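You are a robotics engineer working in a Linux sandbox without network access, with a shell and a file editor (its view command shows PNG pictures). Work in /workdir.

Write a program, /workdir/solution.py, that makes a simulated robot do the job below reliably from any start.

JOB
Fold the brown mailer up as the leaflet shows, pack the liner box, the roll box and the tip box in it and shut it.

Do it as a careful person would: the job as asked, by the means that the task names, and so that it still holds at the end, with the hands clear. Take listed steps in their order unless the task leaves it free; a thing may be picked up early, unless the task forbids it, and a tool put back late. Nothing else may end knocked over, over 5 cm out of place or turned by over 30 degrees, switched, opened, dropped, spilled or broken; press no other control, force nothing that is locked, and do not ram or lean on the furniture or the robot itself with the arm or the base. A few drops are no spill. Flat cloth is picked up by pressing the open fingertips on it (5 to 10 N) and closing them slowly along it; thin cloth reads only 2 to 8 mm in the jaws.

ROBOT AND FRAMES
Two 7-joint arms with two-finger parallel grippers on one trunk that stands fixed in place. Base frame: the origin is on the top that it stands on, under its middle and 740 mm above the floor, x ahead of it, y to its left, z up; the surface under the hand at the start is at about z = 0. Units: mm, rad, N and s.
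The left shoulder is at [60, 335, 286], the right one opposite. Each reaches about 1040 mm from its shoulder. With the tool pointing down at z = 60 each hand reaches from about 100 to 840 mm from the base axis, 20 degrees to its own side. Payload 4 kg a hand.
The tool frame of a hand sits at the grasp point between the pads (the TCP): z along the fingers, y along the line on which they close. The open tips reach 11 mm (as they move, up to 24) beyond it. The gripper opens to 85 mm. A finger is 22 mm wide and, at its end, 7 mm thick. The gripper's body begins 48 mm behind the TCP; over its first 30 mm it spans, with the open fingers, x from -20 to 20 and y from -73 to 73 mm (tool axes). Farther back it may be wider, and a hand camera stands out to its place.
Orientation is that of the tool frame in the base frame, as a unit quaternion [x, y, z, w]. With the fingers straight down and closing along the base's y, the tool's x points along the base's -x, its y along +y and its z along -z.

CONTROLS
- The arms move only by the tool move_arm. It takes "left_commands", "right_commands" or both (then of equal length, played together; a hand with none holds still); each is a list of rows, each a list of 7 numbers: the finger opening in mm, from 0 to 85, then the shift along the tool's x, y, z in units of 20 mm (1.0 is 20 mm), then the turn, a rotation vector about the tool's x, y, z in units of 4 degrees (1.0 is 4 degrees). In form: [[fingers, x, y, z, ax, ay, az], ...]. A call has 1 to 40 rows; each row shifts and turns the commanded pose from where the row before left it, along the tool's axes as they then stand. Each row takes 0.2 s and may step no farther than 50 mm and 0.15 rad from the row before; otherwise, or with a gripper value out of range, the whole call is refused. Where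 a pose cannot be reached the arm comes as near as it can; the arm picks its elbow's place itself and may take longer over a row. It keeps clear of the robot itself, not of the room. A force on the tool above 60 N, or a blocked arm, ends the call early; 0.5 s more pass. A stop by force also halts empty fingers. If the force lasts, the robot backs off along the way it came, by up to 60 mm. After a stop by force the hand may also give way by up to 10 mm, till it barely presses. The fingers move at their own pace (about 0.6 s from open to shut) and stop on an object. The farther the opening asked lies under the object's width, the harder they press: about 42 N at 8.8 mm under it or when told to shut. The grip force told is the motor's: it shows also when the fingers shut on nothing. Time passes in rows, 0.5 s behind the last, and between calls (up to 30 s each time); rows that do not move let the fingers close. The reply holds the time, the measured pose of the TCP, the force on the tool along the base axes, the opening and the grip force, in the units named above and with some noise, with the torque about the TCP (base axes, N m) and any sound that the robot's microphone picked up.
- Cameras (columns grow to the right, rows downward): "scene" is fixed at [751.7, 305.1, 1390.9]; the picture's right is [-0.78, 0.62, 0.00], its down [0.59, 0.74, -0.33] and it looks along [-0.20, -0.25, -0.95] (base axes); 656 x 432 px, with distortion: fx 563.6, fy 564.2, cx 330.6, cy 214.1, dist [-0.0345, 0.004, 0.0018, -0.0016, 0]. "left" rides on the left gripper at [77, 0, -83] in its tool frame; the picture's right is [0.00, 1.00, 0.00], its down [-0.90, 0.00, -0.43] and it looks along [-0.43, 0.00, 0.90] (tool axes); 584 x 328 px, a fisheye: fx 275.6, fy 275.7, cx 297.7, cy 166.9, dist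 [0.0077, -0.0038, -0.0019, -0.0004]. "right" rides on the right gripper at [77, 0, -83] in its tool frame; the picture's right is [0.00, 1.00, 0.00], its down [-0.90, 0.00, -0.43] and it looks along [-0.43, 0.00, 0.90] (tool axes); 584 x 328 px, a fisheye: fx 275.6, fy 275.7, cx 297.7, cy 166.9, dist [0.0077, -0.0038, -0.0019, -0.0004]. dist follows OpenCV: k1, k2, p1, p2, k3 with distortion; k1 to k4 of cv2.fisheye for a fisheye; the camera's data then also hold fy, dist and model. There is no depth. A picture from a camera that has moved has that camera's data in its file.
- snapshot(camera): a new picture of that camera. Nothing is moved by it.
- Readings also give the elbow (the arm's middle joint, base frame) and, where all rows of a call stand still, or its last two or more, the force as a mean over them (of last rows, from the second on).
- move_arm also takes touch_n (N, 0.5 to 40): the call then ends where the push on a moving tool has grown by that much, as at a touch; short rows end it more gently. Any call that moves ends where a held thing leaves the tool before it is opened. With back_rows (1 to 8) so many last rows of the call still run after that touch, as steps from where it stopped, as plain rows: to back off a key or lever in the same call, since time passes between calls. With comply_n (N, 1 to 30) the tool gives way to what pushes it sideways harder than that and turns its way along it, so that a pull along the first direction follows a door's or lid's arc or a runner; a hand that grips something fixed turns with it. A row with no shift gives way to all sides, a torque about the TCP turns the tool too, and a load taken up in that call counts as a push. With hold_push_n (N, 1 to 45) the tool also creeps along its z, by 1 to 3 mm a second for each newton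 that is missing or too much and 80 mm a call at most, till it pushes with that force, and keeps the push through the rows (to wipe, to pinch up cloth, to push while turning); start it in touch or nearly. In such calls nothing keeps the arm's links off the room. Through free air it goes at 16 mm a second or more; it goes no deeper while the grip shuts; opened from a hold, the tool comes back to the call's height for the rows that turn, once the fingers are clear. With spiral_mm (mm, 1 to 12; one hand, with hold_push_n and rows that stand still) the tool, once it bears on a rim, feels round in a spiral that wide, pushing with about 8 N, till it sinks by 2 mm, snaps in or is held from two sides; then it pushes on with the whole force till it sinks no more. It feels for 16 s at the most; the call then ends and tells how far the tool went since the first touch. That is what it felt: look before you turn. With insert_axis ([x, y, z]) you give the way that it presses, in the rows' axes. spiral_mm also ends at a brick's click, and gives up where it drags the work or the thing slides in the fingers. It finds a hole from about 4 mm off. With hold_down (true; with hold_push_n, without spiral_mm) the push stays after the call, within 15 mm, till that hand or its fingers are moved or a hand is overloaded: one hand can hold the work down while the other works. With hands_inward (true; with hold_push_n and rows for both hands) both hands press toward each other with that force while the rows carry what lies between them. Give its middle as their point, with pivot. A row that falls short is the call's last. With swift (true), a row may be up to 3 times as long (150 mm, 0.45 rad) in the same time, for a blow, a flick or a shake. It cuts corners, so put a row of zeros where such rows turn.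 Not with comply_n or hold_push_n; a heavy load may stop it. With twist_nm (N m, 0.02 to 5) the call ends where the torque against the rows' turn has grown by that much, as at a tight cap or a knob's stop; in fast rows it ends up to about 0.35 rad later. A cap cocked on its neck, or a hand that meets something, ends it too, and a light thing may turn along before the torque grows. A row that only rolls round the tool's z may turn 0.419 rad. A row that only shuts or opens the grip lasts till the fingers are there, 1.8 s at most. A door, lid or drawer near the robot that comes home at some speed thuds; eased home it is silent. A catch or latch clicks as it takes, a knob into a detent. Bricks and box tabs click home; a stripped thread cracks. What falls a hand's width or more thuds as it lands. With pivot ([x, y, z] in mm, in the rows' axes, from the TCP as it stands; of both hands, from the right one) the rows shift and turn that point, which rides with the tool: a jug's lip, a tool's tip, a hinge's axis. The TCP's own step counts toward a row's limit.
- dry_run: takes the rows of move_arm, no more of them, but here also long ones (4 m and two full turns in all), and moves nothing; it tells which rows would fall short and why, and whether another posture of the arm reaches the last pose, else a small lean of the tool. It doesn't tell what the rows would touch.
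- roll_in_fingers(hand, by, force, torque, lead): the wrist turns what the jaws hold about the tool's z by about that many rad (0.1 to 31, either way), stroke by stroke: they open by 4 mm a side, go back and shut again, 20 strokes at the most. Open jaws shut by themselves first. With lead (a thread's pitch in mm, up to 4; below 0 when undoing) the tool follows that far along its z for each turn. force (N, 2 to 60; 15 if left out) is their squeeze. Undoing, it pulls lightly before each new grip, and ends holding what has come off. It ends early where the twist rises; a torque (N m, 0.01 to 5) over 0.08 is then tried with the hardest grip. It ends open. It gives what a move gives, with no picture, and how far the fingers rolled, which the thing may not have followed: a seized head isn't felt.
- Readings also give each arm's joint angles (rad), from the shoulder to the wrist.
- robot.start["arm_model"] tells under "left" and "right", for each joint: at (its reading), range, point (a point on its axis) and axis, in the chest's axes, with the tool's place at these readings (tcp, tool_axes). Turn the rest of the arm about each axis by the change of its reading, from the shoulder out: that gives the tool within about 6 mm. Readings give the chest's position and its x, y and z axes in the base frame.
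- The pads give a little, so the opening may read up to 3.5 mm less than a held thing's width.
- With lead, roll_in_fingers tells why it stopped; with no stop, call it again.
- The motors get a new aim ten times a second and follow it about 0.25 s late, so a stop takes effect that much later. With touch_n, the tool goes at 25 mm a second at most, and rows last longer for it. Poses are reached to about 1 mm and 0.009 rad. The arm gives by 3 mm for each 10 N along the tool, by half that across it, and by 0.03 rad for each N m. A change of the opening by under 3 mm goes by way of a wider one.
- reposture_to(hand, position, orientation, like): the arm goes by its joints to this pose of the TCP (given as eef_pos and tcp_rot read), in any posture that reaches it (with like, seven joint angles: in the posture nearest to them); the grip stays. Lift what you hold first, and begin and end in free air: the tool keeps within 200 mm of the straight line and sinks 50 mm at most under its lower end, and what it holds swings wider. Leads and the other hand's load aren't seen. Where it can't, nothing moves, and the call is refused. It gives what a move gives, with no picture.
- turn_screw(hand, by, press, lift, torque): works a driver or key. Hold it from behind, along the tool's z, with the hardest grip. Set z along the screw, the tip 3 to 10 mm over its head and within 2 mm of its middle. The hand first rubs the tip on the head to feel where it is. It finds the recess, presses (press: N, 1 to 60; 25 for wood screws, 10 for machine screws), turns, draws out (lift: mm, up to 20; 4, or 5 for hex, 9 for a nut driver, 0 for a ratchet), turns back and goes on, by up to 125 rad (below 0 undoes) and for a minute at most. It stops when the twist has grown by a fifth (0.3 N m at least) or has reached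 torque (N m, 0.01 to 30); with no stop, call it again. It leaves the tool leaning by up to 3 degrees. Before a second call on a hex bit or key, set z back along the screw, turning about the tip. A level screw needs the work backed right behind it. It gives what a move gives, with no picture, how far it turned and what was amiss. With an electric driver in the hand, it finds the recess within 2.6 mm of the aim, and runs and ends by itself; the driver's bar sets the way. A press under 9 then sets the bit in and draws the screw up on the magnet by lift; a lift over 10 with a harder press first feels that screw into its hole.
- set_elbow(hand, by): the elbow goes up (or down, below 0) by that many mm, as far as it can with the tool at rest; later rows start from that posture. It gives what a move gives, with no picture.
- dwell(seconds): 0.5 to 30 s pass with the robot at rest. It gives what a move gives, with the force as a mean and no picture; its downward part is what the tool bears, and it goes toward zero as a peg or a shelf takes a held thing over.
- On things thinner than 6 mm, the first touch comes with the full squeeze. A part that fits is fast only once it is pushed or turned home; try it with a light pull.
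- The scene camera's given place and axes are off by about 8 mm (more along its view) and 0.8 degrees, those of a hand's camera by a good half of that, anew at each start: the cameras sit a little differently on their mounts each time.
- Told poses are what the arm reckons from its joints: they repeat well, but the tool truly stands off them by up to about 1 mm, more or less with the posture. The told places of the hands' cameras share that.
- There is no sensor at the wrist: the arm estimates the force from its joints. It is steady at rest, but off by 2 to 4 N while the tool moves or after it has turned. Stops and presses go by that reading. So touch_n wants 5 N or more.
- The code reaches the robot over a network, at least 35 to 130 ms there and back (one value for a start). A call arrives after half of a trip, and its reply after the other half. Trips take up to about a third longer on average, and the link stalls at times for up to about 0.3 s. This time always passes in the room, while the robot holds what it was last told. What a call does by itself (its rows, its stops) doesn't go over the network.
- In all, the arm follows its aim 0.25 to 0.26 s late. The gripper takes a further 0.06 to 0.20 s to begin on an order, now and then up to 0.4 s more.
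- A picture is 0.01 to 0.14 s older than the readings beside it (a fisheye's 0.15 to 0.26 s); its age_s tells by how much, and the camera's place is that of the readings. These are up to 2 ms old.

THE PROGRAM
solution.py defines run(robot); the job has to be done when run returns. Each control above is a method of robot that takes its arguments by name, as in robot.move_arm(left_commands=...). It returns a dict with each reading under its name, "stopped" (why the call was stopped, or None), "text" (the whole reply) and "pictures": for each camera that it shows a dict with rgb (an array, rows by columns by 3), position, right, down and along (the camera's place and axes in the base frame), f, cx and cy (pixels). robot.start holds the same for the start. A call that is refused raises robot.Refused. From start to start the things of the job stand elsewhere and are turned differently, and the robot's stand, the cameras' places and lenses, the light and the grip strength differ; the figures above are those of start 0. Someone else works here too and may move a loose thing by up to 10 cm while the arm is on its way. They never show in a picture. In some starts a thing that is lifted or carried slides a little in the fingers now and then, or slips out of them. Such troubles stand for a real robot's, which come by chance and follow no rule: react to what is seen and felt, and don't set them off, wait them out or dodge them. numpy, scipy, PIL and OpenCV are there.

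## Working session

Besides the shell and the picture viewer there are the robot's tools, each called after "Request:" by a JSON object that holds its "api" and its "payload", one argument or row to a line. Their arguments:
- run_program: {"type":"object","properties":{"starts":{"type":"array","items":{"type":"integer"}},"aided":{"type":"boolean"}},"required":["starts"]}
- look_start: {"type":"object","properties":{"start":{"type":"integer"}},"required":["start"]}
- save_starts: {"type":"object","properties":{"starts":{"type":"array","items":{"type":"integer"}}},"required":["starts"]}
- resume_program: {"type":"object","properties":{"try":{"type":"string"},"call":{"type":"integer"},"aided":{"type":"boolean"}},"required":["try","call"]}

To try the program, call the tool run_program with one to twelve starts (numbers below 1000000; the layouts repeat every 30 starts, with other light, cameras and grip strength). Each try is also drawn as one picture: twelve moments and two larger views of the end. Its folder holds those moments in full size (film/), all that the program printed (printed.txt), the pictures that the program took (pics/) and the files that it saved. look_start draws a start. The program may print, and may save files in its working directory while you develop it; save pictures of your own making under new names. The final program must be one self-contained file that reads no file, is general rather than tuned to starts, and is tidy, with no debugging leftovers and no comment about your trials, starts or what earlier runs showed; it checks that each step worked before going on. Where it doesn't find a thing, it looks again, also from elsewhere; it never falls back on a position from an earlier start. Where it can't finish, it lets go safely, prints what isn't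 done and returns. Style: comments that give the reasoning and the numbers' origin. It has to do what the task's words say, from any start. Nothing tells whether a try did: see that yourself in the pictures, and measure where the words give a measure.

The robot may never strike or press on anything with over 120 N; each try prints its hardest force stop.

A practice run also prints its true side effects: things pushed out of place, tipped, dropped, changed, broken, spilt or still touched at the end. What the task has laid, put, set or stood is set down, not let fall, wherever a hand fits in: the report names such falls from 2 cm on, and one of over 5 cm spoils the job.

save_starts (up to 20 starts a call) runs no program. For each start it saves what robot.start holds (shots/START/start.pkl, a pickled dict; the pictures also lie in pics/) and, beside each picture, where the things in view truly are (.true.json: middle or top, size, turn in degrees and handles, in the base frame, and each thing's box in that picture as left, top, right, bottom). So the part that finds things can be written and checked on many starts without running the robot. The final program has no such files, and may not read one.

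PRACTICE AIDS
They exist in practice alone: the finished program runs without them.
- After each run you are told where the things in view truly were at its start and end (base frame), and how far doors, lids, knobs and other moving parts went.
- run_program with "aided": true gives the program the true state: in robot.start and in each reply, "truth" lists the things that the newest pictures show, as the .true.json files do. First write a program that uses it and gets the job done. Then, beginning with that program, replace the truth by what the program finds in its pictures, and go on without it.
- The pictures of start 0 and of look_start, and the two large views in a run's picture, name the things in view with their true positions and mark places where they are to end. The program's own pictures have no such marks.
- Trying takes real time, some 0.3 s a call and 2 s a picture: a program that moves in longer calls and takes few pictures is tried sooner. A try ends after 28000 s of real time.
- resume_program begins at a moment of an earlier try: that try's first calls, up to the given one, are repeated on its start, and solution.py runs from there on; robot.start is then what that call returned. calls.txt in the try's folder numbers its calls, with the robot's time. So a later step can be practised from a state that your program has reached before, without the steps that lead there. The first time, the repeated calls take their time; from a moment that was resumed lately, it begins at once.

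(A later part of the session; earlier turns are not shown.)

Request:
{"api": "run_program", "payload": {
  "starts": [30,32,34,35,37,39,43,44,46,47,50,52],
  "aided": true
}}

```text
start 30: the program ran to its end; ended at 1320 s after 415 calls; force stops 0; side effects: none; picture: runs/054_start30/film.png
truly, at the start (base frame, mm): brown mailer middle [446.0, -82.0, 2.0], turned 127.0 degrees; liner box middle [195.0, 149.0, 8.0], turned 158.0 degrees; brown mailer inside top [443.0, -85.0, 3.0], turned 127.0 degrees; roll box middle [295.0, 279.0, 8.0], turned 147.0 degrees; tip box middle [786.0, -224.0, 8.0], turned -128.0 degrees; brown mailer left back ear middle [445.0, -235.0, 2.0], turned to 0.0 degrees (shut 90.0, open 0.0); brown mailer left outer wall middle [527.0, -189.0, 2.0], turned to -0.0 degrees (shut 90.0, open 0.0); brown mailer left wall top middle [551.0, -220.0, 2.0], turned to 0.0 degrees (shut 90.0, open 0.0); brown mailer left inner wall middle [574.0, -250.0, 2.0], turned to 0.0 degrees (shut 90.0, open 0.0); brown mailer right front ear middle [446.0, 71.0, 2.0], turned to -0.0 degrees (shut 90.0, open 0.0); brown mailer left lid wing middle [366.0, -286.0, 2.0], turned to 0.0 degrees (shut 90.0, open 0.0); brown mailer back wall middle [371.0, -140.0, 2.0], turned to -0.0 degrees (shut 90.0, open 0.0); brown mailer left front ear middle [593.0, -122.0, 2.0], turned to -0.0 degrees (shut 90.0, open 0.0); leaflet middle [616.0, -482.0, 133.0], turned 163.0 degrees; brown mailer lid middle [297.0, -196.0, 2.0], turned to -0.0 degrees (shut 90.0, open 0.0); brown mailer right inner wall middle [318.0, 85.0, 2.0], turned to 0.0 degrees (shut 90.0, open 0.0)
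truly, at the end (base frame, mm): brown mailer left wall top middle [342.0, 102.0, 73.0], turned to 90.8 degrees (shut 90.0, open 0.0); brown mailer right wall top middle [329.0, -88.0, 72.0], turned to 92.3 degrees (shut 90.0, open 0.0); brown mailer left lid wing middle [342.0, 92.0, 45.0], turned to 94.0 degrees (shut 90.0, open 0.0); brown mailer right lid wing middle [331.0, -79.0, 45.0], turned to 92.3 degrees (shut 90.0, open 0.0); brown mailer lid middle [336.0, 7.0, 71.0], turned to 90.4 degrees (shut 90.0, open 0.0); brown mailer left outer wall middle [342.0, 105.0, 37.0], turned to 89.6 degrees (shut 90.0, open 0.0); brown mailer left inner wall middle [341.0, 98.0, 37.0], turned to 88.6 degrees (shut 90.0, open 0.0); brown mailer right outer wall middle [329.0, -91.0, 37.0], turned to 89.6 degrees (shut 90.0, open 0.0); brown mailer right inner wall middle [329.0, -84.0, 37.0], turned to 87.1 degrees (shut 90.0, open 0.0); brown mailer tuck flap middle [279.0, 11.0, 37.0], turned to 89.3 degrees (shut 90.0, open 0.0); brown mailer front wall middle [276.0, 11.0, 37.0], turned to 89.2 degrees (shut 90.0, open 0.0); brown mailer back wall middle [394.0, 3.0, 37.0], turned to 91.1 degrees (shut 90.0, open 0.0)
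truly, parts that move: brown mailer left back ear turns from 90 (shut) to 0 (open) degrees: 0 at the start, -30 to 142.9 on the way, 89.5 at the end; brown mailer left outer wall turns from 90 (shut) to 0 (open) degrees: -0 at the start, -0.1 to 90.4 on the way, 89.6 at the end; brown mailer left wall top turns from 90 (shut) to 0 (open) degrees: 0 at the start, -0.1 to 93.9 on the way, 90.8 at the end; brown mailer left inner wall turns from 90 (shut) to 0 (open) degrees: 0 at the start, -0.1 to 137.3 on the way, 88.6 at the end; brown mailer right front ear turns from 90 (shut) to 0 (open) degrees: -0 at the start, -39.2 to 148.4 on the way, 89.5 at the end; brown mailer left lid wing turns from 90 (shut) to 0 (open) degrees: 0 at the start, 0 to 157.8 on the way, 94 at the end; brown mailer back wall turns from 90 (shut) to 0 (open) degrees: -0 at the start, -0 to 147.7 on the way, 91.1 at the end; brown mailer left front ear turns from 90 (shut) to 0 (open) degrees: -0 at the start, -39.2 to 152.2 on the way, 89.6 at the end

start 32: the program ran to its end; ended at 1184 s after 366 calls; force stops 0; side effects: none; picture: runs/054_start32/film.png
truly, at the start (base frame, mm): brown mailer middle [339.0, 5.0, 2.0], turned 137.0 degrees; liner box middle [281.0, 309.0, 8.0], turned -13.0 degrees; brown mailer inside top [336.0, 2.0, 3.0], turned 137.0 degrees; roll box middle [44.0, 179.0, 8.0], turned -31.0 degrees; tip box middle [692.0, -251.0, 8.0], turned 47.0 degrees; brown mailer left wall top middle [465.0, -113.0, 2.0], turned to 0.0 degrees (shut 90.0, open 0.0); brown mailer left outer wall middle [437.0, -87.0, 2.0], turned to -0.0 degrees (shut 90.0, open 0.0); brown mailer left inner wall middle [493.0, -139.0, 2.0], turned to 0.0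 degrees (shut 90.0, open 0.0); brown mailer left back ear middle [364.0, -146.0, 2.0], turned to 0.0 degrees (shut 90.0, open 0.0); brown mailer left front ear middle [491.0, -10.0, 2.0], turned to -0.0 degrees (shut 90.0, open 0.0); brown mailer right front ear middle [314.0, 155.0, 2.0], turned to -0.0 degrees (shut 90.0, open 0.0); brown mailer left lid wing middle [294.0, -210.0, 2.0], turned to 0.0 degrees (shut 90.0, open 0.0); brown mailer back wall middle [274.0, -65.0, 2.0], turned to -0.0 degrees (shut 90.0, open 0.0); brown mailer front wall middle [403.0, 73.0, 2.0], turned to 0.0 degrees (shut 90.0, open 0.0); brown mailer right outer wall middle [241.0, 96.0, 2.0], turned to -0.0 degrees (shut 90.0, open 0.0); brown mailer right wall top middle [212.0, 122.0, 2.0], turned to 0.0 degrees (shut 90.0, open 0.0)
truly, at the end (base frame, mm): brown mailer left wall top middle [342.0, 106.0, 73.0], turned to 90.5 degrees (shut 90.0, open 0.0); brown mailer right wall top middle [333.0, -84.0, 72.0], turned to 91.1 degrees (shut 90.0, open 0.0); brown mailer left lid wing middle [343.0, 96.0, 44.0], turned to 93.9 degrees (shut 90.0, open 0.0); brown mailer lid middle [338.0, 11.0, 71.0], turned to 90.8 degrees (shut 90.0, open 0.0); brown mailer right lid wing middle [335.0, -75.0, 44.0], turned to 93.7 degrees (shut 90.0, open 0.0); brown mailer left outer wall middle [342.0, 109.0, 37.0], turned to 89.6 degrees (shut 90.0, open 0.0); brown mailer left inner wall middle [342.0, 102.0, 38.0], turned to 88.9 degrees (shut 90.0, open 0.0); brown mailer right outer wall middle [333.0, -88.0, 37.0], turned to 89.6 degrees (shut 90.0, open 0.0); brown mailer right inner wall middle [334.0, -81.0, 37.0], turned to 88.3 degrees (shut 90.0, open 0.0); brown mailer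 tuck flap middle [281.0, 13.0, 37.0], turned to 88.9 degrees (shut 90.0, open 0.0); brown mailer front wall middle [278.0, 13.0, 37.0], turned to 89.2 degrees (shut 90.0, open 0.0); brown mailer back wall middle [396.0, 8.0, 37.0], turned to 91.1 degrees (shut 90.0, open 0.0)
truly, parts that move: brown mailer left wall top turns from 90 (shut) to 0 (open) degrees: 0 at the start, -0.1 to 93.8 on the way, 90.5 at the end; brown mailer left outer wall turns from 90 (shut) to 0 (open) degrees: -0 at the start, -0.1 to 90.4 on the way, 89.6 at the end; brown mailer left inner wall turns from 90 (shut) to 0 (open) degrees: 0 at the start, -0.1 to 137.9 on the way, 88.9 at the end; brown mailer left back ear turns from 90 (shut) to 0 (open) degrees: 0 at the start, -27.9 to 143.4 on the way, 89.5 at the end; brown mailer left front ear turns from 90 (shut) to 0 (open) degrees: -0 at the start, -39.7 to 150.5 on the way, 89.5 at the end; brown mailer right front ear turns from 90 (shut) to 0 (open) degrees: -0 at the start, -39.7 to 150.4 on the way, 89.5 at the end; brown mailer left lid wing turns from 90 (shut) to 0 (open) degrees: 0 at the start, 0 to 157.5 on the way, 93.9 at the end; brown mailer back wall turns from 90 (shut) to 0 (open) degrees: -0 at the start, -0 to 147.2 on the way, 91.1 at the end

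start 34: the program ran to its end; ended at 1102 s after 334 calls; force stops 0; side effects: none; picture: runs/054_start34/film.png
truly, at the start (base frame, mm): brown mailer middle [393.0, -9.0, 2.0], turned 168.0 degrees; liner box middle [49.0, 141.0, 8.0], turned 178.0 degrees; brown mailer inside top [392.0, -13.0, 3.0], turned 168.0 degrees; roll box middle [219.0, 239.0, 8.0], turned 96.0 degrees; tip box middle [663.0, -253.0, 8.0], turned 125.0 degrees; brown mailer front wall middle [413.0, 83.0, 2.0], turned to 0.0 degrees (shut 90.0, open 0.0); brown mailer left back ear middle [492.0, -126.0, 2.0], turned to 0.0 degrees (shut 90.0, open 0.0); brown mailer back wall middle [373.0, -102.0, 2.0], turned to -0.0 degrees (shut 90.0, open 0.0); brown mailer left lid wing middle [464.0, -216.0, 2.0], turned to 0.0 degrees (shut 90.0, open 0.0); brown mailer lid middle [353.0, -192.0, 2.0], turned to -0.0 degrees (shut 90.0, open 0.0); brown mailer left outer wall middle [524.0, -38.0, 2.0], turned to -0.0 degrees (shut 90.0, open 0.0); brown mailer left front ear middle [531.0, 56.0, 2.0], turned to -0.0 degrees (shut 90.0, open 0.0); brown mailer right front ear middle [294.0, 108.0, 2.0], turned to -0.0 degrees (shut 90.0, open 0.0); brown mailer left wall top middle [562.0, -46.0, 2.0], turned to 0.0 degrees (shut 90.0, open 0.0); brown mailer left inner wall middle [599.0, -54.0, 2.0], turned to 0.0 degrees (shut 90.0, open 0.0); brown mailer tuck flap middle [334.0, -279.0, 2.0], turned to -0.0 degrees (shut 90.0, open 0.0)
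truly, at the end (base frame, mm): brown mailer middle [343.0, -5.0, 2.0], turned -91.0 degrees; brown mailer right wall top middle [341.0, -100.0, 72.0], turned to 92.0 degrees (shut 90.0, open 0.0); brown mailer left wall top middle [344.0, 90.0, 72.0], turned to 91.2 degrees (shut 90.0, open 0.0); brown mailer right lid wing middle [342.0, -90.0, 44.0], turned to 93.9 degrees (shut 90.0, open 0.0); brown mailer left lid wing middle [345.0, 80.0, 44.0], turned to 94.2 degrees (shut 90.0, open 0.0); brown mailer lid middle [343.0, -5.0, 71.0], turned to 90.6 degrees (shut 90.0, open 0.0); brown mailer right outer wall middle [341.0, -103.0, 37.0], turned to 89.6 degrees (shut 90.0, open 0.0); brown mailer right inner wall middle [341.0, -96.0, 37.0], turned to 87.4 degrees (shut 90.0, open 0.0); brown mailer left outer wall middle [344.0, 94.0, 37.0], turned to 89.6 degrees (shut 90.0, open 0.0); brown mailer left inner wall middle [344.0, 87.0, 37.0], turned to 88.3 degrees (shut 90.0, open 0.0); brown mailer tuck flap middle [286.0, -4.0, 37.0], turned to 89.1 degrees (shut 90.0, open 0.0); brown mailer front wall middle [283.0, -4.0, 37.0], turned to 89.2 degrees (shut 90.0, open 0.0); brown mailer back wall middle [401.0, -6.0, 37.0], turned to 91.1 degrees (shut 90.0, open 0.0)
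truly, parts that move: brown mailer front wall turns from 90 (shut) to 0 (open) degrees: 0 at the start, 0 to 149.5 on the way, 89.2 at the end; brown mailer left back ear turns from 90 (shut) to 0 (open) degrees: 0 at the start, -29.2 to 144.7 on the way, 89.5 at the end; brown mailer back wall turns from 90 (shut) to 0 (open) degrees: -0 at the start, -0 to 147.5 on the way, 91.1 at the end; brown mailer left lid wing turns from 90 (shut) to 0 (open) degrees: 0 at the start, 0 to 158.1 on the way, 94.2 at the end; brown mailer lid turns from 90 (shut) to 0 (open) degrees: -0 at the start, -62 to 90.6 on the way, 90.6 at the end; brown mailer left outer wall turns from 90 (shut) to 0 (open) degrees: -0 at the start, -0.1 to 90.4 on the way, 89.6 at the end; brown mailer left front ear turns from 90 (shut) to 0 (open) degrees: -0 at the start, -37.9 to 150.2 on the way, 89.5 at the end; brown mailer right front ear turns from 90 (shut) to 0 (open) degrees: -0 at the start, -37.9 to 149.5 on the way, 89.5 at the end

start 35: the program ran to its end; ended at 1193 s after 376 calls; force stops 0; side effects: none; picture: runs/054_start35/film.png
truly, at the start (base frame, mm): brown mailer middle [404.0, 22.0, 2.0], turned 121.0 degrees; liner box middle [126.0, 104.0, 8.0], turned -166.0 degrees; brown mailer inside top [401.0, 20.0, 3.0], turned 121.0 degrees; roll box middle [217.0, 256.0, 8.0], turned -87.0 degrees; tip box middle [710.0, -156.0, 8.0], turned -100.0 degrees; brown mailer left back ear middle [388.0, -130.0, 2.0], turned to 0.0 degrees (shut 90.0, open 0.0); brown mailer left wall top middle [494.0, -126.0, 2.0], turned to 0.0 degrees (shut 90.0, open 0.0); brown mailer left inner wall middle [514.0, -158.0, 2.0], turned to 0.0 degrees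 (shut 90.0, open 0.0); brown mailer left outer wall middle [474.0, -92.0, 2.0], turned to -0.0 degrees (shut 90.0, open 0.0); brown mailer left lid wing middle [303.0, -173.0, 2.0], turned to 0.0 degrees (shut 90.0, open 0.0); brown mailer right front ear middle [420.0, 174.0, 2.0], turned to -0.0 degrees (shut 90.0, open 0.0); brown mailer back wall middle [323.0, -27.0, 2.0], turned to -0.0 degrees (shut 90.0, open 0.0); brown mailer left front ear middle [547.0, -33.0, 2.0], turned to -0.0 degrees (shut 90.0, open 0.0); brown mailer right wall top middle [314.0, 170.0, 2.0], turned to 0.0 degrees (shut 90.0, open 0.0); brown mailer lid middle [244.0, -76.0, 2.0], turned to -0.0 degrees (shut 90.0, open 0.0); brown mailer right inner wall middle [294.0, 202.0, 2.0], turned to 0.0 degrees (shut 90.0, open 0.0)
truly, at the end (base frame, mm): brown mailer left wall top middle [341.0, 106.0, 73.0], turned to 90.8 degrees (shut 90.0, open 0.0); brown mailer right wall top middle [331.0, -84.0, 72.0], turned to 92.1 degrees (shut 90.0, open 0.0); brown mailer left lid wing middle [341.0, 96.0, 45.0], turned to 94.1 degrees (shut 90.0, open 0.0); brown mailer lid middle [336.0, 11.0, 71.0], turned to 90.3 degrees (shut 90.0, open 0.0); brown mailer right lid wing middle [333.0, -74.0, 45.0], turned to 93.1 degrees (shut 90.0, open 0.0); brown mailer left outer wall middle [341.0, 110.0, 37.0], turned to 89.6 degrees (shut 90.0, open 0.0); brown mailer left inner wall middle [341.0, 102.0, 37.0], turned to 88.6 degrees (shut 90.0, open 0.0); brown mailer right outer wall middle [331.0, -87.0, 37.0], turned to 89.6 degrees (shut 90.0, open 0.0); brown mailer right inner wall middle [331.0, -80.0, 37.0], turned to 87.3 degrees (shut 90.0, open 0.0); brown mailer tuck flap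 middle [280.0, 14.0, 38.0], turned to 89.3 degrees (shut 90.0, open 0.0); brown mailer front wall middle [277.0, 14.0, 37.0], turned to 89.2 degrees (shut 90.0, open 0.0); brown mailer back wall middle [394.0, 8.0, 37.0], turned to 91.1 degrees (shut 90.0, open 0.0)
truly, parts that move: brown mailer left back ear turns from 90 (shut) to 0 (open) degrees: 0 at the start, -28.4 to 144.5 on the way, 89.5 at the end; brown mailer left wall top turns from 90 (shut) to 0 (open) degrees: 0 at the start, -0.1 to 93.9 on the way, 90.8 at the end; brown mailer left inner wall turns from 90 (shut) to 0 (open) degrees: 0 at the start, 0 to 136.9 on the way, 88.6 at the end; brown mailer left outer wall turns from 90 (shut) to 0 (open) degrees: -0 at the start, -0.1 to 90.4 on the way, 89.6 at the end; brown mailer left lid wing turns from 90 (shut) to 0 (open) degrees: 0 at the start, 0 to 157.9 on the way, 94.1 at the end; brown mailer right front ear turns from 90 (shut) to 0 (open) degrees: -0 at the start, -40 to 150.4 on the way, 89.5 at the end; brown mailer back wall turns from 90 (shut) to 0 (open) degrees: -0 at the start, -0 to 147.3 on the way, 91.1 at the end; brown mailer left front ear turns from 90 (shut) to 0 (open) degrees: -0 at the start, -40 to 151.4 on the way, 89.6 at the end

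start 37: the program ran to its end; ended at 1222 s after 376 calls; force stops 1, the hardest at 62 N; side effects: none; picture: runs/054_start37/film.png
truly, at the start (base frame, mm): brown mailer middle [474.0, -1.0, 2.0], turned 139.0 degrees; liner box middle [236.0, 302.0, 8.0], turned -36.0 degrees; brown mailer inside top [471.0, -5.0, 3.0], turned 139.0 degrees; roll box middle [157.0, 83.0, 8.0], turned -26.0 degrees; tip box middle [754.0, -184.0, 8.0], turned 104.0 degrees; brown mailer back wall middle [412.0, -73.0, 2.0], turned to -0.0 degrees (shut 90.0, open 0.0); brown mailer left back ear middle [505.0, -151.0, 2.0], turned to 0.0 degrees (shut 90.0, open 0.0); brown mailer right front ear middle [442.0, 148.0, 2.0], turned to -0.0 degrees (shut 90.0, open 0.0); brown mailer lid middle [352.0, -144.0, 2.0], turned to -0.0 degrees (shut 90.0, open 0.0); brown mailer left lid wing middle [438.0, -218.0, 2.0], turned to 0.0 degrees (shut 90.0, open 0.0); brown mailer left outer wall middle [576.0, -89.0, 2.0], turned to -0.0 degrees (shut 90.0, open 0.0); brown mailer left wall top middle [605.0, -114.0, 2.0], turned to 0.0 degrees (shut 90.0, open 0.0); brown mailer front wall middle [535.0, 70.0, 2.0], turned to 0.0 degrees (shut 90.0, open 0.0); brown mailer right back ear middle [321.0, 7.0, 2.0], turned to 0.0 degrees (shut 90.0, open 0.0); brown mailer right outer wall middle [372.0, 86.0, 2.0], turned to -0.0 degrees (shut 90.0, open 0.0); brown mailer right wall top middle [342.0, 111.0, 2.0], turned to 0.0 degrees (shut 90.0, open 0.0)
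truly, at the end (base frame, mm): brown mailer middle [340.0, 8.0, 2.0], turned -92.0 degrees; brown mailer left wall top middle [344.0, 104.0, 73.0], turned to 90.5 degrees (shut 90.0, open 0.0); brown mailer right wall top middle [336.0, -87.0, 73.0], turned to 87.6 degrees (shut 90.0, open 0.0); brown mailer left lid wing middle [344.0, 94.0, 45.0], turned to 93.4 degrees (shut 90.0, open 0.0); brown mailer lid middle [340.0, 8.0, 72.0], turned to 89.8 degrees (shut 90.0, open 0.0); brown mailer right lid wing middle [337.0, -77.0, 45.0], turned to 92.3 degrees (shut 90.0, open 0.0); brown mailer left outer wall middle [344.0, 107.0, 37.0], turned to 89.6 degrees (shut 90.0, open 0.0); brown mailer left inner wall middle [344.0, 100.0, 38.0], turned to 88.9 degrees (shut 90.0, open 0.0); brown mailer right outer wall middle [336.0, -90.0, 37.0], turned to 89.6 degrees (shut 90.0, open 0.0); brown mailer right inner wall middle [336.0, -83.0, 38.0], turned to 91.8 degrees (shut 90.0, open 0.0); brown mailer tuck flap middle [284.0, 11.0, 39.0], turned to 89.8 degrees (shut 90.0, open 0.0); brown mailer front wall middle [281.0, 11.0, 37.0], turned to 89.2 degrees (shut 90.0, open 0.0); brown mailer back wall middle [398.0, 6.0, 37.0], turned to 91.1 degrees (shut 90.0, open 0.0)
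truly, parts that move: brown mailer back wall turns from 90 (shut) to 0 (open) degrees: -0 at the start, -0 to 147.6 on the way, 91.1 at the end; brown mailer left back ear turns from 90 (shut) to 0 (open) degrees: 0 at the start, -29.5 to 142.4 on the way, 89.5 at the end; brown mailer right front ear turns from 90 (shut) to 0 (open) degrees: -0 at the start, -42.7 to 149.5 on the way, 89.5 at the end; brown mailer lid turns from 90 (shut) to 0 (open) degrees: -0 at the start, -60.8 to 89.8 on the way, 89.8 at the end; brown mailer left lid wing turns from 90 (shut) to 0 (open) degrees: 0 at the start, 0 to 157.5 on the way, 93.4 at the end; brown mailer left outer wall turns from 90 (shut) to 0 (open) degrees: -0 at the start, -0.1 to 90.4 on the way, 89.6 at the end; brown mailer left wall top turns from 90 (shut) to 0 (open) degrees: 0 at the start, -0.1 to 93.6 on the way, 90.5 at the end; brown mailer front wall turns from 90 (shut) to 0 (open) degrees: 0 at the start, 0 to 150.7 on the way, 89.2 at the end

start 39: the program ran to its end; ended at 1252 s after 393 calls; force stops 0; side effects: none; picture: runs/054_start39/film.png
truly, at the start (base frame, mm): brown mailer middle [493.0, -22.0, 2.0], turned 90.0 degrees; liner box middle [203.0, 329.0, 8.0], turned 93.0 degrees; brown mailer inside top [489.0, -22.0, 3.0], turned 90.0 degrees; roll box middle [274.0, 229.0, 8.0], turned -147.0 degrees; tip box middle [685.0, -145.0, 8.0], turned -156.0 degrees; brown mailer left back ear middle [399.0, -143.0, 2.0], turned to 0.0 degrees (shut 90.0, open 0.0); brown mailer left outer wall middle [493.0, -156.0, 2.0], turned to -0.0 degrees (shut 90.0, open 0.0); brown mailer left wall top middle [493.0, -195.0, 2.0], turned to 0.0 degrees (shut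 90.0, open 0.0); brown mailer left inner wall middle [493.0, -233.0, 2.0], turned to 0.0 degrees (shut 90.0, open 0.0); brown mailer left lid wing middle [305.0, -135.0, 2.0], turned to 0.0 degrees (shut 90.0, open 0.0); brown mailer back wall middle [398.0, -22.0, 2.0], turned to -0.0 degrees (shut 90.0, open 0.0); brown mailer left front ear middle [586.0, -143.0, 2.0], turned to -0.0 degrees (shut 90.0, open 0.0); brown mailer lid middle [305.0, -22.0, 2.0], turned to -0.0 degrees (shut 90.0, open 0.0); brown mailer front wall middle [587.0, -22.0, 2.0], turned to 0.0 degrees (shut 90.0, open 0.0); brown mailer right inner wall middle [492.0, 189.0, 2.0], turned to 0.0 degrees (shut 90.0, open 0.0); brown mailer tuck flap middle [216.0, -22.0, 2.0], turned to -0.0 degrees (shut 90.0, open 0.0)
truly, at the end (base frame, mm): brown mailer middle [337.0, -7.0, 2.0], turned -88.0 degrees; liner box middle [203.0, 329.0, 8.0], turned 93.0 degrees; brown mailer inside top [341.0, -7.0, 3.0], turned -88.0 degrees; roll box middle [117.0, 255.0, 8.0], turned -134.0 degrees; tip box middle [685.0, -145.0, 8.0], turned -156.0 degrees; brown mailer tuck flap middle [399.0, -5.0, 219.0], turned to 1.3 degrees (shut 90.0, open 0.0); brown mailer left lid wing middle [396.0, 108.0, 130.0], turned to 0.1 degrees (shut 90.0, open 0.0); brown mailer left wall top middle [334.0, 88.0, 72.0], turned to 91.0 degrees (shut 90.0, open 0.0); brown mailer lid middle [400.0, -5.0, 130.0], turned to 3.4 degrees (shut 90.0, open 0.0); brown mailer left outer wall middle [334.0, 91.0, 37.0], turned to 89.6 degrees (shut 90.0, open 0.0); brown mailer front wall middle [277.0, -9.0, 37.0], turned to 89.3 degrees (shut 90.0, open 0.0); brown mailer back wall middle [398.0, -5.0, 37.0], turned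 to 86.8 degrees (shut 90.0, open 0.0); brown mailer right lid wing middle [403.0, -119.0, 130.0], turned to 1.0 degrees (shut 90.0, open 0.0); brown mailer right wall top middle [340.0, -102.0, 72.0], turned to 93.2 degrees (shut 90.0, open 0.0); brown mailer right front ear middle [307.0, -103.0, 36.0], turned to 89.5 degrees (shut 90.0, open 0.0); brown mailer right inner wall middle [340.0, -99.0, 37.0], turned to 86.2 degrees (shut 90.0, open 0.0)
truly, parts that move: brown mailer left back ear turns from 90 (shut) to 0 (open) degrees: 0 at the start, -35.6 to 143.7 on the way, 89.5 at the end; brown mailer left outer wall turns from 90 (shut) to 0 (open) degrees: -0 at the start, -0.1 to 90.4 on the way, 89.6 at the end; brown mailer left wall top turns from 90 (shut) to 0 (open) degrees: 0 at the start, -0.1 to 93.1 on the way, 91 at the end; brown mailer left inner wall turns from 90 (shut) to 0 (open) degrees: 0 at the start, 0 to 135.2 on the way, 88.5 at the end; brown mailer left lid wing turns from 90 (shut) to 0 (open) degrees: 0 at the start, 0 to 0.1 on the way, 0.1 at the end; brown mailer back wall turns from 90 (shut) to 0 (open) degrees: -0 at the start, -0 to 148.9 on the way, 86.8 at the end; brown mailer left front ear turns from 90 (shut) to 0 (open) degrees: -0 at the start, -39 to 148.8 on the way, 89.5 at the end; brown mailer lid turns from 90 (shut) to 0 (open) degrees: -0 at the start, -63.1 to 63 on the way, 3.4 at the end

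start 43: the program ran to its end; ended at 1297 s after 393 calls; force stops 0; side effects: none; picture: runs/054_start43/film.png
truly, at the start (base frame, mm): brown mailer middle [418.0, -52.0, 2.0], turned 170.0 degrees; liner box middle [114.0, 187.0, 8.0], turned 36.0 degrees; brown mailer inside top [417.0, -56.0, 3.0], turned 170.0 degrees; roll box middle [336.0, 153.0, 8.0], turned -147.0 degrees; tip box middle [729.0, -257.0, 8.0], turned 43.0 degrees; brown mailer lid middle [386.0, -237.0, 2.0], turned to -0.0 degrees (shut 90.0, open 0.0); brown mailer back wall middle [402.0, -146.0, 2.0], turned to -0.0 degrees (shut 90.0, open 0.0); brown mailer left lid wing middle [498.0, -256.0, 2.0], turned to 0.0 degrees (shut 90.0, open 0.0); brown mailer left back ear middle [522.0, -165.0, 2.0], turned to 0.0 degrees (shut 90.0, open 0.0); brown mailer front wall middle [434.0, 41.0, 2.0], turned to 0.0 degrees (shut 90.0, open 0.0); brown mailer tuck flap middle [371.0, -325.0, 2.0], turned to -0.0 degrees (shut 90.0, open 0.0); brown mailer right lid wing middle [274.0, -218.0, 2.0], turned to 0.0 degrees (shut 90.0, open 0.0); brown mailer right back ear middle [282.0, -123.0, 2.0], turned to 0.0 degrees (shut 90.0, open 0.0); brown mailer right front ear middle [314.0, 60.0, 2.0], turned to -0.0 degrees (shut 90.0, open 0.0); brown mailer left outer wall middle [550.0, -75.0, 2.0], turned to -0.0 degrees (shut 90.0, open 0.0); brown mailer left wall top middle [588.0, -82.0, 2.0], turned to 0.0 degrees (shut 90.0, open 0.0)
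truly, at the end (base frame, mm): brown mailer right wall top middle [334.0, -97.0, 72.0], turned to 92.1 degrees (shut 90.0, open 0.0); brown mailer left wall top middle [342.0, 94.0, 73.0], turned to 89.6 degrees (shut 90.0, open 0.0); brown mailer right lid wing middle [335.0, -87.0, 45.0], turned to 94.1 degrees (shut 90.0, open 0.0); brown mailer left lid wing middle [342.0, 84.0, 45.0], turned to 93.6 degrees (shut 90.0, open 0.0); brown mailer right outer wall middle [334.0, -100.0, 37.0], turned to 89.6 degrees (shut 90.0, open 0.0); brown mailer lid middle [338.0, -2.0, 71.0], turned to 90.4 degrees (shut 90.0, open 0.0); brown mailer left outer wall middle [342.0, 97.0, 37.0], turned to 89.6 degrees (shut 90.0, open 0.0); brown mailer right inner wall middle [334.0, -93.0, 37.0], turned to 87.4 degrees (shut 90.0, open 0.0); brown mailer left inner wall middle [341.0, 90.0, 38.0], turned to 89.8 degrees (shut 90.0, open 0.0); brown mailer tuck flap middle [281.0, 1.0, 38.0], turned to 89.3 degrees (shut 90.0, open 0.0); brown mailer front wall middle [278.0, 1.0, 37.0], turned to 89.2 degrees (shut 90.0, open 0.0); brown mailer back wall middle [396.0, -4.0, 37.0], turned to 91.1 degrees (shut 90.0, open 0.0)
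truly, parts that move: brown mailer lid turns from 90 (shut) to 0 (open) degrees: -0 at the start, -62.5 to 90.4 on the way, 90.4 at the end; brown mailer back wall turns from 90 (shut) to 0 (open) degrees: -0 at the start, -0 to 147.8 on the way, 91.1 at the end; brown mailer left lid wing turns from 90 (shut) to 0 (open) degrees: 0 at the start, 0 to 157.2 on the way, 93.6 at the end; brown mailer left back ear turns from 90 (shut) to 0 (open) degrees: 0 at the start, -30.6 to 143.2 on the way, 89.5 at the end; brown mailer front wall turns from 90 (shut) to 0 (open) degrees: 0 at the start, 0 to 150.5 on the way, 89.2 at the end; brown mailer tuck flap turns from 90 (shut) to 0 (open) degrees: -0 at the start, -2 to 116.7 on the way, 89.3 at the end; brown mailer right lid wing turns from 90 (shut) to 0 (open) degrees: 0 at the start, 0 to 158.1 on the way, 94.1 at the end; brown mailer right back ear turns from 90 (shut) to 0 (open) degrees: 0 at the start, -30.6 to 143.9 on the way, 89.5 at the end

start 44: the program ran to its end; ended at 1185 s after 371 calls; force stops 0; side effects: none; picture: runs/054_start44/film.png
truly, at the start (base frame, mm): brown mailer middle [413.0, -12.0, 2.0], turned 152.0 degrees; liner box middle [74.0, 179.0, 8.0], turned -87.0 degrees; brown mailer inside top [411.0, -16.0, 3.0], turned 152.0 degrees; roll box middle [249.0, 207.0, 8.0], turned -47.0 degrees; tip box middle [786.0, -144.0, 8.0], turned -60.0 degrees; brown mailer left back ear middle [477.0, -151.0, 2.0], turned to 0.0 degrees (shut 90.0, open 0.0); brown mailer left lid wing middle [426.0, -231.0, 2.0], turned to 0.0 degrees (shut 90.0, open 0.0); brown mailer back wall middle [369.0, -96.0, 2.0], turned to -0.0 degrees (shut 90.0, open 0.0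); brown mailer lid middle [326.0, -178.0, 2.0], turned to -0.0 degrees (shut 90.0, open 0.0); brown mailer left outer wall middle [532.0, -75.0, 2.0], turned to -0.0 degrees (shut 90.0, open 0.0); brown mailer right front ear middle [349.0, 126.0, 2.0], turned to -0.0 degrees (shut 90.0, open 0.0); brown mailer left wall top middle [566.0, -93.0, 2.0], turned to 0.0 degrees (shut 90.0, open 0.0); brown mailer left inner wall middle [600.0, -110.0, 2.0], turned to 0.0 degrees (shut 90.0, open 0.0); brown mailer tuck flap middle [285.0, -257.0, 2.0], turned to -0.0 degrees (shut 90.0, open 0.0); brown mailer front wall middle [457.0, 71.0, 2.0], turned to 0.0 degrees (shut 90.0, open 0.0); brown mailer right back ear middle [262.0, -39.0, 2.0], turned to 0.0 degrees (shut 90.0, open 0.0)
truly, at the end (base frame, mm): brown mailer middle [339.0, 9.0, 2.0], turned -91.0 degrees; brown mailer left wall top middle [341.0, 105.0, 73.0], turned to 88.3 degrees (shut 90.0, open 0.0); brown mailer right wall top middle [337.0, -86.0, 72.0], turned to 92.2 degrees (shut 90.0, open 0.0); brown mailer left lid wing middle [342.0, 94.0, 44.0], turned to 94.3 degrees (shut 90.0, open 0.0); brown mailer lid middle [339.0, 9.0, 71.0], turned to 90.7 degrees (shut 90.0, open 0.0); brown mailer right lid wing middle [338.0, -76.0, 44.0], turned to 93.5 degrees (shut 90.0, open 0.0); brown mailer left outer wall middle [341.0, 108.0, 37.0], turned to 89.6 degrees (shut 90.0, open 0.0); brown mailer left inner wall middle [341.0, 101.0, 38.0], turned to 91.1 degrees (shut 90.0, open 0.0); brown mailer right outer wall middle [337.0, -89.0, 37.0], turned to 89.6 degrees (shut 90.0, open 0.0); brown mailer right inner wall middle [337.0, -82.0, 37.0], turned to 87.2 degrees (shut 90.0,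 open 0.0); brown mailer tuck flap middle [283.0, 11.0, 37.0], turned to 89.0 degrees (shut 90.0, open 0.0); brown mailer front wall middle [280.0, 11.0, 37.0], turned to 89.2 degrees (shut 90.0, open 0.0); brown mailer back wall middle [397.0, 8.0, 37.0], turned to 91.1 degrees (shut 90.0, open 0.0)
truly, parts that move: brown mailer left back ear turns from 90 (shut) to 0 (open) degrees: 0 at the start, -27.9 to 144.3 on the way, 89.5 at the end; brown mailer left lid wing turns from 90 (shut) to 0 (open) degrees: 0 at the start, 0 to 158.3 on the way, 94.3 at the end; brown mailer back wall turns from 90 (shut) to 0 (open) degrees: -0 at the start, -0 to 147.1 on the way, 91.1 at the end; brown mailer lid turns from 90 (shut) to 0 (open) degrees: -0 at the start, -60.2 to 90.7 on the way, 90.7 at the end; brown mailer left outer wall turns from 90 (shut) to 0 (open) degrees: -0 at the start, -0.1 to 90.4 on the way, 89.6 at the end; brown mailer right front ear turns from 90 (shut) to 0 (open) degrees: -0 at the start, -39.7 to 150.2 on the way, 89.5 at the end; brown mailer left wall top turns from 90 (shut) to 0 (open) degrees: 0 at the start, -0.1 to 91.6 on the way, 88.3 at the end; brown mailer left inner wall turns from 90 (shut) to 0 (open) degrees: 0 at the start, -0.1 to 137.7 on the way, 91.1 at the end

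start 46: the program ran to its end; ended at 1113 s after 342 calls; force stops 0; side effects: none; picture: runs/054_start46/film.png
truly, at the start (base frame, mm): brown mailer middle [433.0, -4.0, 2.0], turned 167.0 degrees; liner box middle [147.0, 247.0, 8.0], turned 6.0 degrees; brown mailer inside top [432.0, -8.0, 3.0], turned 167.0 degrees; roll box middle [136.0, 10.0, 8.0], turned -66.0 degrees; tip box middle [685.0, -275.0, 8.0], turned -131.0 degrees; brown mailer lid middle [392.0, -187.0, 2.0], turned to -0.0 degrees (shut 90.0, open 0.0); brown mailer back wall middle [412.0, -96.0, 2.0], turned to -0.0 degrees (shut 90.0, open 0.0); brown mailer left lid wing middle [502.0, -212.0, 2.0], turned to 0.0 degrees (shut 90.0, open 0.0); brown mailer front wall middle [454.0, 88.0, 2.0], turned to 0.0 degrees (shut 90.0, open 0.0); brown mailer left back ear middle [531.0, -122.0, 2.0], turned to 0.0 degrees (shut 90.0, open 0.0); brown mailer right front ear middle [336.0, 114.0, 2.0], turned to -0.0 degrees (shut 90.0, open 0.0); brown mailer tuck flap middle [372.0, -274.0, 2.0], turned to -0.0 degrees (shut 90.0, open 0.0); brown mailer right lid wing middle [281.0, -162.0, 2.0], turned to 0.0 degrees (shut 90.0, open 0.0); brown mailer right back ear middle [294.0, -68.0, 2.0], turned to 0.0 degrees (shut 90.0, open 0.0); brown mailer left outer wall middle [564.0, -34.0, 2.0], turned to -0.0 degrees (shut 90.0, open 0.0); brown mailer left front ear middle [572.0, 60.0, 2.0], turned to -0.0 degrees (shut 90.0, open 0.0)
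truly, at the end (base frame, mm): tip box middle [686.0, -277.0, 8.0], turned -131.0 degrees; brown mailer right wall top middle [329.0, -95.0, 72.0], turned to 92.0 degrees (shut 90.0, open 0.0); brown mailer left wall top middle [338.0, 95.0, 72.0], turned to 91.1 degrees (shut 90.0, open 0.0); brown mailer right lid wing middle [331.0, -85.0, 44.0], turned to 94.1 degrees (shut 90.0, open 0.0); brown mailer left lid wing middle [339.0, 85.0, 44.0], turned to 94.5 degrees (shut 90.0, open 0.0); brown mailer right outer wall middle [329.0, -99.0, 37.0], turned to 89.6 degrees (shut 90.0, open 0.0); brown mailer left outer wall middle [338.0, 98.0, 37.0], turned to 89.6 degrees (shut 90.0, open 0.0); brown mailer lid middle [334.0, 0.0, 71.0], turned to 90.8 degrees (shut 90.0, open 0.0); brown mailer right inner wall middle [330.0, -92.0, 37.0], turned to 87.4 degrees (shut 90.0, open 0.0); brown mailer left inner wall middle [338.0, 91.0, 37.0], turned to 88.3 degrees (shut 90.0, open 0.0); brown mailer tuck flap middle [277.0, 2.0, 37.0], turned to 88.9 degrees (shut 90.0, open 0.0); brown mailer front wall middle [274.0, 3.0, 37.0], turned to 89.2 degrees (shut 90.0, open 0.0); brown mailer back wall middle [392.0, -3.0, 37.0], turned to 91.1 degrees (shut 90.0, open 0.0)
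truly, parts that move: brown mailer lid turns from 90 (shut) to 0 (open) degrees: -0 at the start, -62.2 to 90.8 on the way, 90.8 at the end; brown mailer back wall turns from 90 (shut) to 0 (open) degrees: -0 at the start, -0 to 148.8 on the way, 91.1 at the end; brown mailer left lid wing turns from 90 (shut) to 0 (open) degrees: 0 at the start, 0 to 158.9 on the way, 94.5 at the end; brown mailer front wall turns from 90 (shut) to 0 (open) degrees: 0 at the start, 0 to 150.1 on the way, 89.2 at the end; brown mailer left back ear turns from 90 (shut) to 0 (open) degrees: 0 at the start, -35.2 to 143.1 on the way, 89.5 at the end; brown mailer right front ear turns from 90 (shut) to 0 (open) degrees: -0 at the start, -40.6 to 150.3 on the way, 89.5 at the end; brown mailer tuck flap turns from 90 (shut) to 0 (open) degrees: -0 at the start, -2.1 to 114.9 on the way, 88.9 at the end; brown mailer right lid wing turns from 90 (shut) to 0 (open) degrees: 0 at the start, 0 to 157.8 on the way, 94.1 at the end

start 47: the program ran to its end; ended at 1217 s after 366 calls; force stops 1, the hardest at 70 N; side effects: none; picture: runs/054_start47/film.png
truly, at the start (base frame, mm): brown mailer middle [430.0, -117.0, 2.0], turned 33.0 degrees; liner box middle [163.0, 234.0, 8.0], turned 147.0 degrees; brown mailer inside top [428.0, -114.0, 3.0], turned 33.0 degrees; roll box middle [91.0, 179.0, 8.0], turned 135.0 degrees; tip box middle [788.0, -206.0, 8.0], turned -67.0 degrees; brown mailer right lid wing middle [421.0, 102.0, 2.0], turned to 0.0 degrees (shut 90.0, open 0.0); brown mailer right back ear middle [480.0, 27.0, 2.0], turned to 0.0 degrees (shut 90.0, open 0.0); brown mailer front wall middle [482.0, -196.0, 2.0], turned to 0.0 degrees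 (shut 90.0, open 0.0); brown mailer left front ear middle [380.0, -262.0, 2.0], turned to -0.0 degrees (shut 90.0, open 0.0); brown mailer tuck flap middle [277.0, 113.0, 2.0], turned to -0.0 degrees (shut 90.0, open 0.0); brown mailer lid middle [326.0, 39.0, 2.0], turned to -0.0 degrees (shut 90.0, open 0.0); brown mailer right front ear middle [583.0, -128.0, 2.0], turned to -0.0 degrees (shut 90.0, open 0.0); brown mailer right inner wall middle [606.0, -1.0, 2.0], turned to 0.0 degrees (shut 90.0, open 0.0); brown mailer right wall top middle [574.0, -22.0, 2.0], turned to 0.0 degrees (shut 90.0, open 0.0); brown mailer left outer wall middle [318.0, -191.0, 2.0], turned to -0.0 degrees (shut 90.0, open 0.0); brown mailer right outer wall middle [542.0, -43.0, 2.0], turned to -0.0 degrees (shut 90.0, open 0.0)
truly, at the end (base frame, mm): brown mailer right wall top middle [343.0, -110.0, 72.0], turned to 91.7 degrees (shut 90.0, open 0.0); brown mailer left wall top middle [340.0, 80.0, 73.0], turned to 86.8 degrees (shut 90.0, open 0.0); brown mailer right lid wing middle [344.0, -100.0, 44.0], turned to 93.2 degrees (shut 90.0, open 0.0); brown mailer lid middle [342.0, -15.0, 71.0], turned to 90.7 degrees (shut 90.0, open 0.0); brown mailer right outer wall middle [343.0, -113.0, 37.0], turned to 89.6 degrees (shut 90.0, open 0.0); brown mailer left lid wing middle [341.0, 70.0, 44.0], turned to 93.9 degrees (shut 90.0, open 0.0); brown mailer right inner wall middle [343.0, -106.0, 37.0], turned to 87.8 degrees (shut 90.0, open 0.0); brown mailer left outer wall middle [340.0, 84.0, 37.0], turned to 89.6 degrees (shut 90.0, open 0.0); brown mailer left inner wall middle [340.0, 77.0, 38.0], turned to 92.6 degrees (shut 90.0, open 0.0); brown mailer tuck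 flap middle [285.0, -15.0, 37.0], turned to 88.9 degrees (shut 90.0, open 0.0); brown mailer front wall middle [281.0, -16.0, 37.0], turned to 88.2 degrees (shut 90.0, open 0.0); brown mailer back wall middle [400.0, -14.0, 37.0], turned to 91.1 degrees (shut 90.0, open 0.0)
truly, parts that move: brown mailer right lid wing turns from 90 (shut) to 0 (open) degrees: 0 at the start, 0 to 156.5 on the way, 93.2 at the end; brown mailer right back ear turns from 90 (shut) to 0 (open) degrees: 0 at the start, -31.5 to 143.4 on the way, 89.5 at the end; brown mailer front wall turns from 90 (shut) to 0 (open) degrees: 0 at the start, 0 to 149.8 on the way, 88.2 at the end; brown mailer left front ear turns from 90 (shut) to 0 (open) degrees: -0 at the start, -39.3 to 151.8 on the way, 89.6 at the end; brown mailer tuck flap turns from 90 (shut) to 0 (open) degrees: -0 at the start, -2.3 to 113.9 on the way, 88.9 at the end; brown mailer lid turns from 90 (shut) to 0 (open) degrees: -0 at the start, -61.1 to 90.7 on the way, 90.7 at the end; brown mailer right front ear turns from 90 (shut) to 0 (open) degrees: -0 at the start, -39.3 to 149.4 on the way, 89.5 at the end; brown mailer right inner wall turns from 90 (shut) to 0 (open) degrees: 0 at the start, 0 to 135.7 on the way, 87.8 at the end

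start 50: the program ran to its end; ended at 774 s after 257 calls; force stops 0; side effects: none; picture: runs/054_start50/film.png
truly, at the start (base frame, mm): brown mailer middle [318.0, -115.0, 2.0], turned -114.0 degrees; liner box middle [179.0, 309.0, 8.0], turned -124.0 degrees; brown mailer inside top [321.0, -117.0, 3.0], turned -114.0 degrees; roll box middle [246.0, 234.0, 8.0], turned 46.0 degrees; tip box middle [611.0, -369.0, 8.0], turned 38.0 degrees; brown mailer left inner wall middle [403.0, 78.0, 2.0], turned to 0.0 degrees (shut 90.0, open 0.0); brown mailer left wall top middle [388.0, 43.0, 2.0], turned to 0.0 degrees (shut 90.0, open 0.0); brown mailer left outer wall middle [372.0, 7.0, 2.0], turned to -0.0 degrees (shut 90.0, open 0.0); brown mailer right lid wing middle [443.0, -295.0, 2.0], turned to 0.0 degrees (shut 90.0, open 0.0); brown mailer left back ear middle [452.0, -42.0, 2.0], turned to 0.0 degrees (shut 90.0, open 0.0); brown mailer lid middle [489.0, -191.0, 2.0], turned to -0.0 degrees (shut 90.0, open 0.0); brown mailer tuck flap middle [571.0, -227.0, 2.0], turned to -0.0 degrees (shut 90.0, open 0.0); brown mailer right back ear middle [354.0, -264.0, 2.0], turned to 0.0 degrees (shut 90.0, open 0.0); brown mailer left front ear middle [282.0, 34.0, 2.0], turned to -0.0 degrees (shut 90.0, open 0.0); brown mailer back wall middle [404.0, -154.0, 2.0], turned to -0.0 degrees (shut 90.0, open 0.0); brown mailer left lid wing middle [535.0, -87.0, 2.0], turned to 0.0 degrees (shut 90.0, open 0.0)
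truly, at the end (base frame, mm): brown mailer middle [341.0, 9.0, 2.0], turned -91.0 degrees; liner box middle [179.0, 309.0, 8.0], turned -124.0 degrees; brown mailer inside top [345.0, 9.0, 3.0], turned -91.0 degrees; roll box middle [344.0, 43.0, 11.0], turned 179.0 degrees; tip box middle [342.0, -21.0, 11.0], turned 179.0 degrees; brown mailer left wall top middle [342.0, 104.0, 72.0], turned to 91.7 degrees (shut 90.0, open 0.0); brown mailer left outer wall middle [342.0, 108.0, 37.0], turned to 89.6 degrees (shut 90.0, open 0.0); brown mailer left lid wing middle [403.0, 122.0, 130.0], turned to 0.0 degrees (shut 90.0, open 0.0); brown mailer front wall middle [281.0, 10.0, 37.0], turned to 89.2 degrees (shut 90.0, open 0.0); brown mailer lid middle [402.0, 9.0, 130.0], turned to 3.2 degrees (shut 90.0, open 0.0); brown mailer back wall middle [401.0, 9.0, 37.0], turned to 87.5 degrees (shut 90.0, open 0.0); brown mailer tuck flap middle [400.0, 9.0, 219.0], turned to 1.4 degrees (shut 90.0, open 0.0); brown mailer right wall top middle [340.0, -86.0, 72.0], turned to 92.9 degrees (shut 90.0, open 0.0); brown mailer right inner wall middle [340.0, -82.0, 37.0], turned to 86.5 degrees (shut 90.0, open 0.0); brown mailer right outer wall middle [339.0, -89.0, 37.0], turned to 89.6 degrees (shut 90.0, open 0.0)
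truly, parts that move: brown mailer left inner wall turns from 90 (shut) to 0 (open) degrees: 0 at the start, -0.1 to 136.6 on the way, 87.8 at the end; brown mailer left wall top turns from 90 (shut) to 0 (open) degrees: 0 at the start, -0.1 to 93.7 on the way, 91.7 at the end; brown mailer left outer wall turns from 90 (shut) to 0 (open) degrees: -0 at the start, -0.1 to 90.4 on the way, 89.6 at the end; brown mailer right lid wing turns from 90 (shut) to 0 (open) degrees: 0 at the start, 0 to 8.3 on the way, 1 at the end; brown mailer left back ear turns from 90 (shut) to 0 (open) degrees: 0 at the start, -34.3 to 144.1 on the way, 89.5 at the end; brown mailer lid turns from 90 (shut) to 0 (open) degrees: -0 at the start, -63.1 to 63.4 on the way, 3.2 at the end; brown mailer tuck flap turns from 90 (shut) to 0 (open) degrees: -0 at the start, -0.8 to 1.5 on the way, 1.4 at the end; brown mailer right back ear turns from 90 (shut) to 0 (open) degrees: 0 at the start, -34.3 to 145 on the way, 89.5 at the end

start 52: the program ran to its end; ended at 1141 s after 352 calls; force stops 0; side effects: none; picture: runs/054_start52/film.png
truly, at the start (base frame, mm): brown mailer middle [480.0, 46.0, 2.0], turned 172.0 degrees; liner box middle [245.0, 307.0, 8.0], turned -42.0 degrees; brown mailer inside top [479.0, 42.0, 3.0], turned 172.0 degrees; roll box middle [72.0, 147.0, 8.0], turned 101.0 degrees; tip box middle [721.0, -230.0, 8.0], turned 168.0 degrees; brown mailer back wall middle [467.0, -48.0, 2.0], turned to -0.0 degrees (shut 90.0, open 0.0); brown mailer lid middle [455.0, -140.0, 2.0], turned to -0.0 degrees (shut 90.0, open 0.0); brown mailer right lid wing middle [343.0, -125.0, 2.0], turned to 0.0 degrees (shut 90.0, open 0.0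); brown mailer right back ear middle [347.0, -30.0, 2.0], turned to 0.0 degrees (shut 90.0, open 0.0); brown mailer left lid wing middle [568.0, -155.0, 2.0], turned to 0.0 degrees (shut 90.0, open 0.0); brown mailer left back ear middle [588.0, -62.0, 2.0], turned to 0.0 degrees (shut 90.0, open 0.0); brown mailer tuck flap middle [443.0, -228.0, 2.0], turned to -0.0 degrees (shut 90.0, open 0.0); brown mailer right outer wall middle [347.0, 64.0, 2.0], turned to -0.0 degrees (shut 90.0, open 0.0); brown mailer left outer wall middle [613.0, 29.0, 2.0], turned to -0.0 degrees (shut 90.0, open 0.0); brown mailer right front ear middle [372.0, 155.0, 2.0], turned to -0.0 degrees (shut 90.0, open 0.0); brown mailer right wall top middle [308.0, 69.0, 2.0], turned to 0.0 degrees (shut 90.0, open 0.0)
truly, at the end (base frame, mm): brown mailer right wall top middle [331.0, -98.0, 72.0], turned to 92.0 degrees (shut 90.0, open 0.0); brown mailer left wall top middle [339.0, 93.0, 73.0], turned to 90.8 degrees (shut 90.0, open 0.0); brown mailer right lid wing middle [332.0, -88.0, 44.0], turned to 92.9 degrees (shut 90.0, open 0.0); brown mailer left lid wing middle [340.0, 83.0, 44.0], turned to 93.4 degrees (shut 90.0, open 0.0); brown mailer lid middle [335.0, -3.0, 71.0], turned to 90.5 degrees (shut 90.0, open 0.0); brown mailer right outer wall middle [331.0, -101.0, 37.0], turned to 89.6 degrees (shut 90.0, open 0.0); brown mailer right inner wall middle [331.0, -94.0, 37.0], turned to 87.4 degrees (shut 90.0, open 0.0); brown mailer left outer wall middle [339.0, 96.0, 37.0], turned to 89.6 degrees (shut 90.0, open 0.0); brown mailer left inner wall middle [339.0, 89.0, 37.0], turned to 88.6 degrees (shut 90.0, open 0.0); brown mailer tuck flap middle [279.0, 0.0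, 37.0], turned to 89.1 degrees (shut 90.0, open 0.0); brown mailer front wall middle [275.0, 0.0, 37.0], turned to 88.2 degrees (shut 90.0, open 0.0); brown mailer back wall middle [393.0, -5.0, 37.0], turned to 91.1 degrees (shut 90.0, open 0.0)
truly, parts that move: brown mailer back wall turns from 90 (shut) to 0 (open) degrees: -0 at the start, -0 to 147.8 on the way, 91.1 at the end; brown mailer lid turns from 90 (shut) to 0 (open) degrees: -0 at the start, -61.4 to 90.5 on the way, 90.5 at the end; brown mailer right lid wing turns from 90 (shut) to 0 (open) degrees: 0 at the start, -0.1 to 156 on the way, 92.9 at the end; brown mailer right back ear turns from 90 (shut) to 0 (open) degrees: 0 at the start, -30.5 to 142.9 on the way, 89.5 at the end; brown mailer left lid wing turns from 90 (shut) to 0 (open) degrees: 0 at the start, 0 to 156.8 on the way, 93.4 at the end; brown mailer left back ear turns from 90 (shut) to 0 (open) degrees: 0 at the start, -30.5 to 143.3 on the way, 89.5 at the end; brown mailer tuck flap turns from 90 (shut) to 0 (open) degrees: -0 at the start, -2.6 to 117.2 on the way, 89.1 at the end; brown mailer right outer wall turns from 90 (shut) to 0 (open) degrees: -0 at the start, -0 to 90.4 on the way, 89.6 at the end
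```

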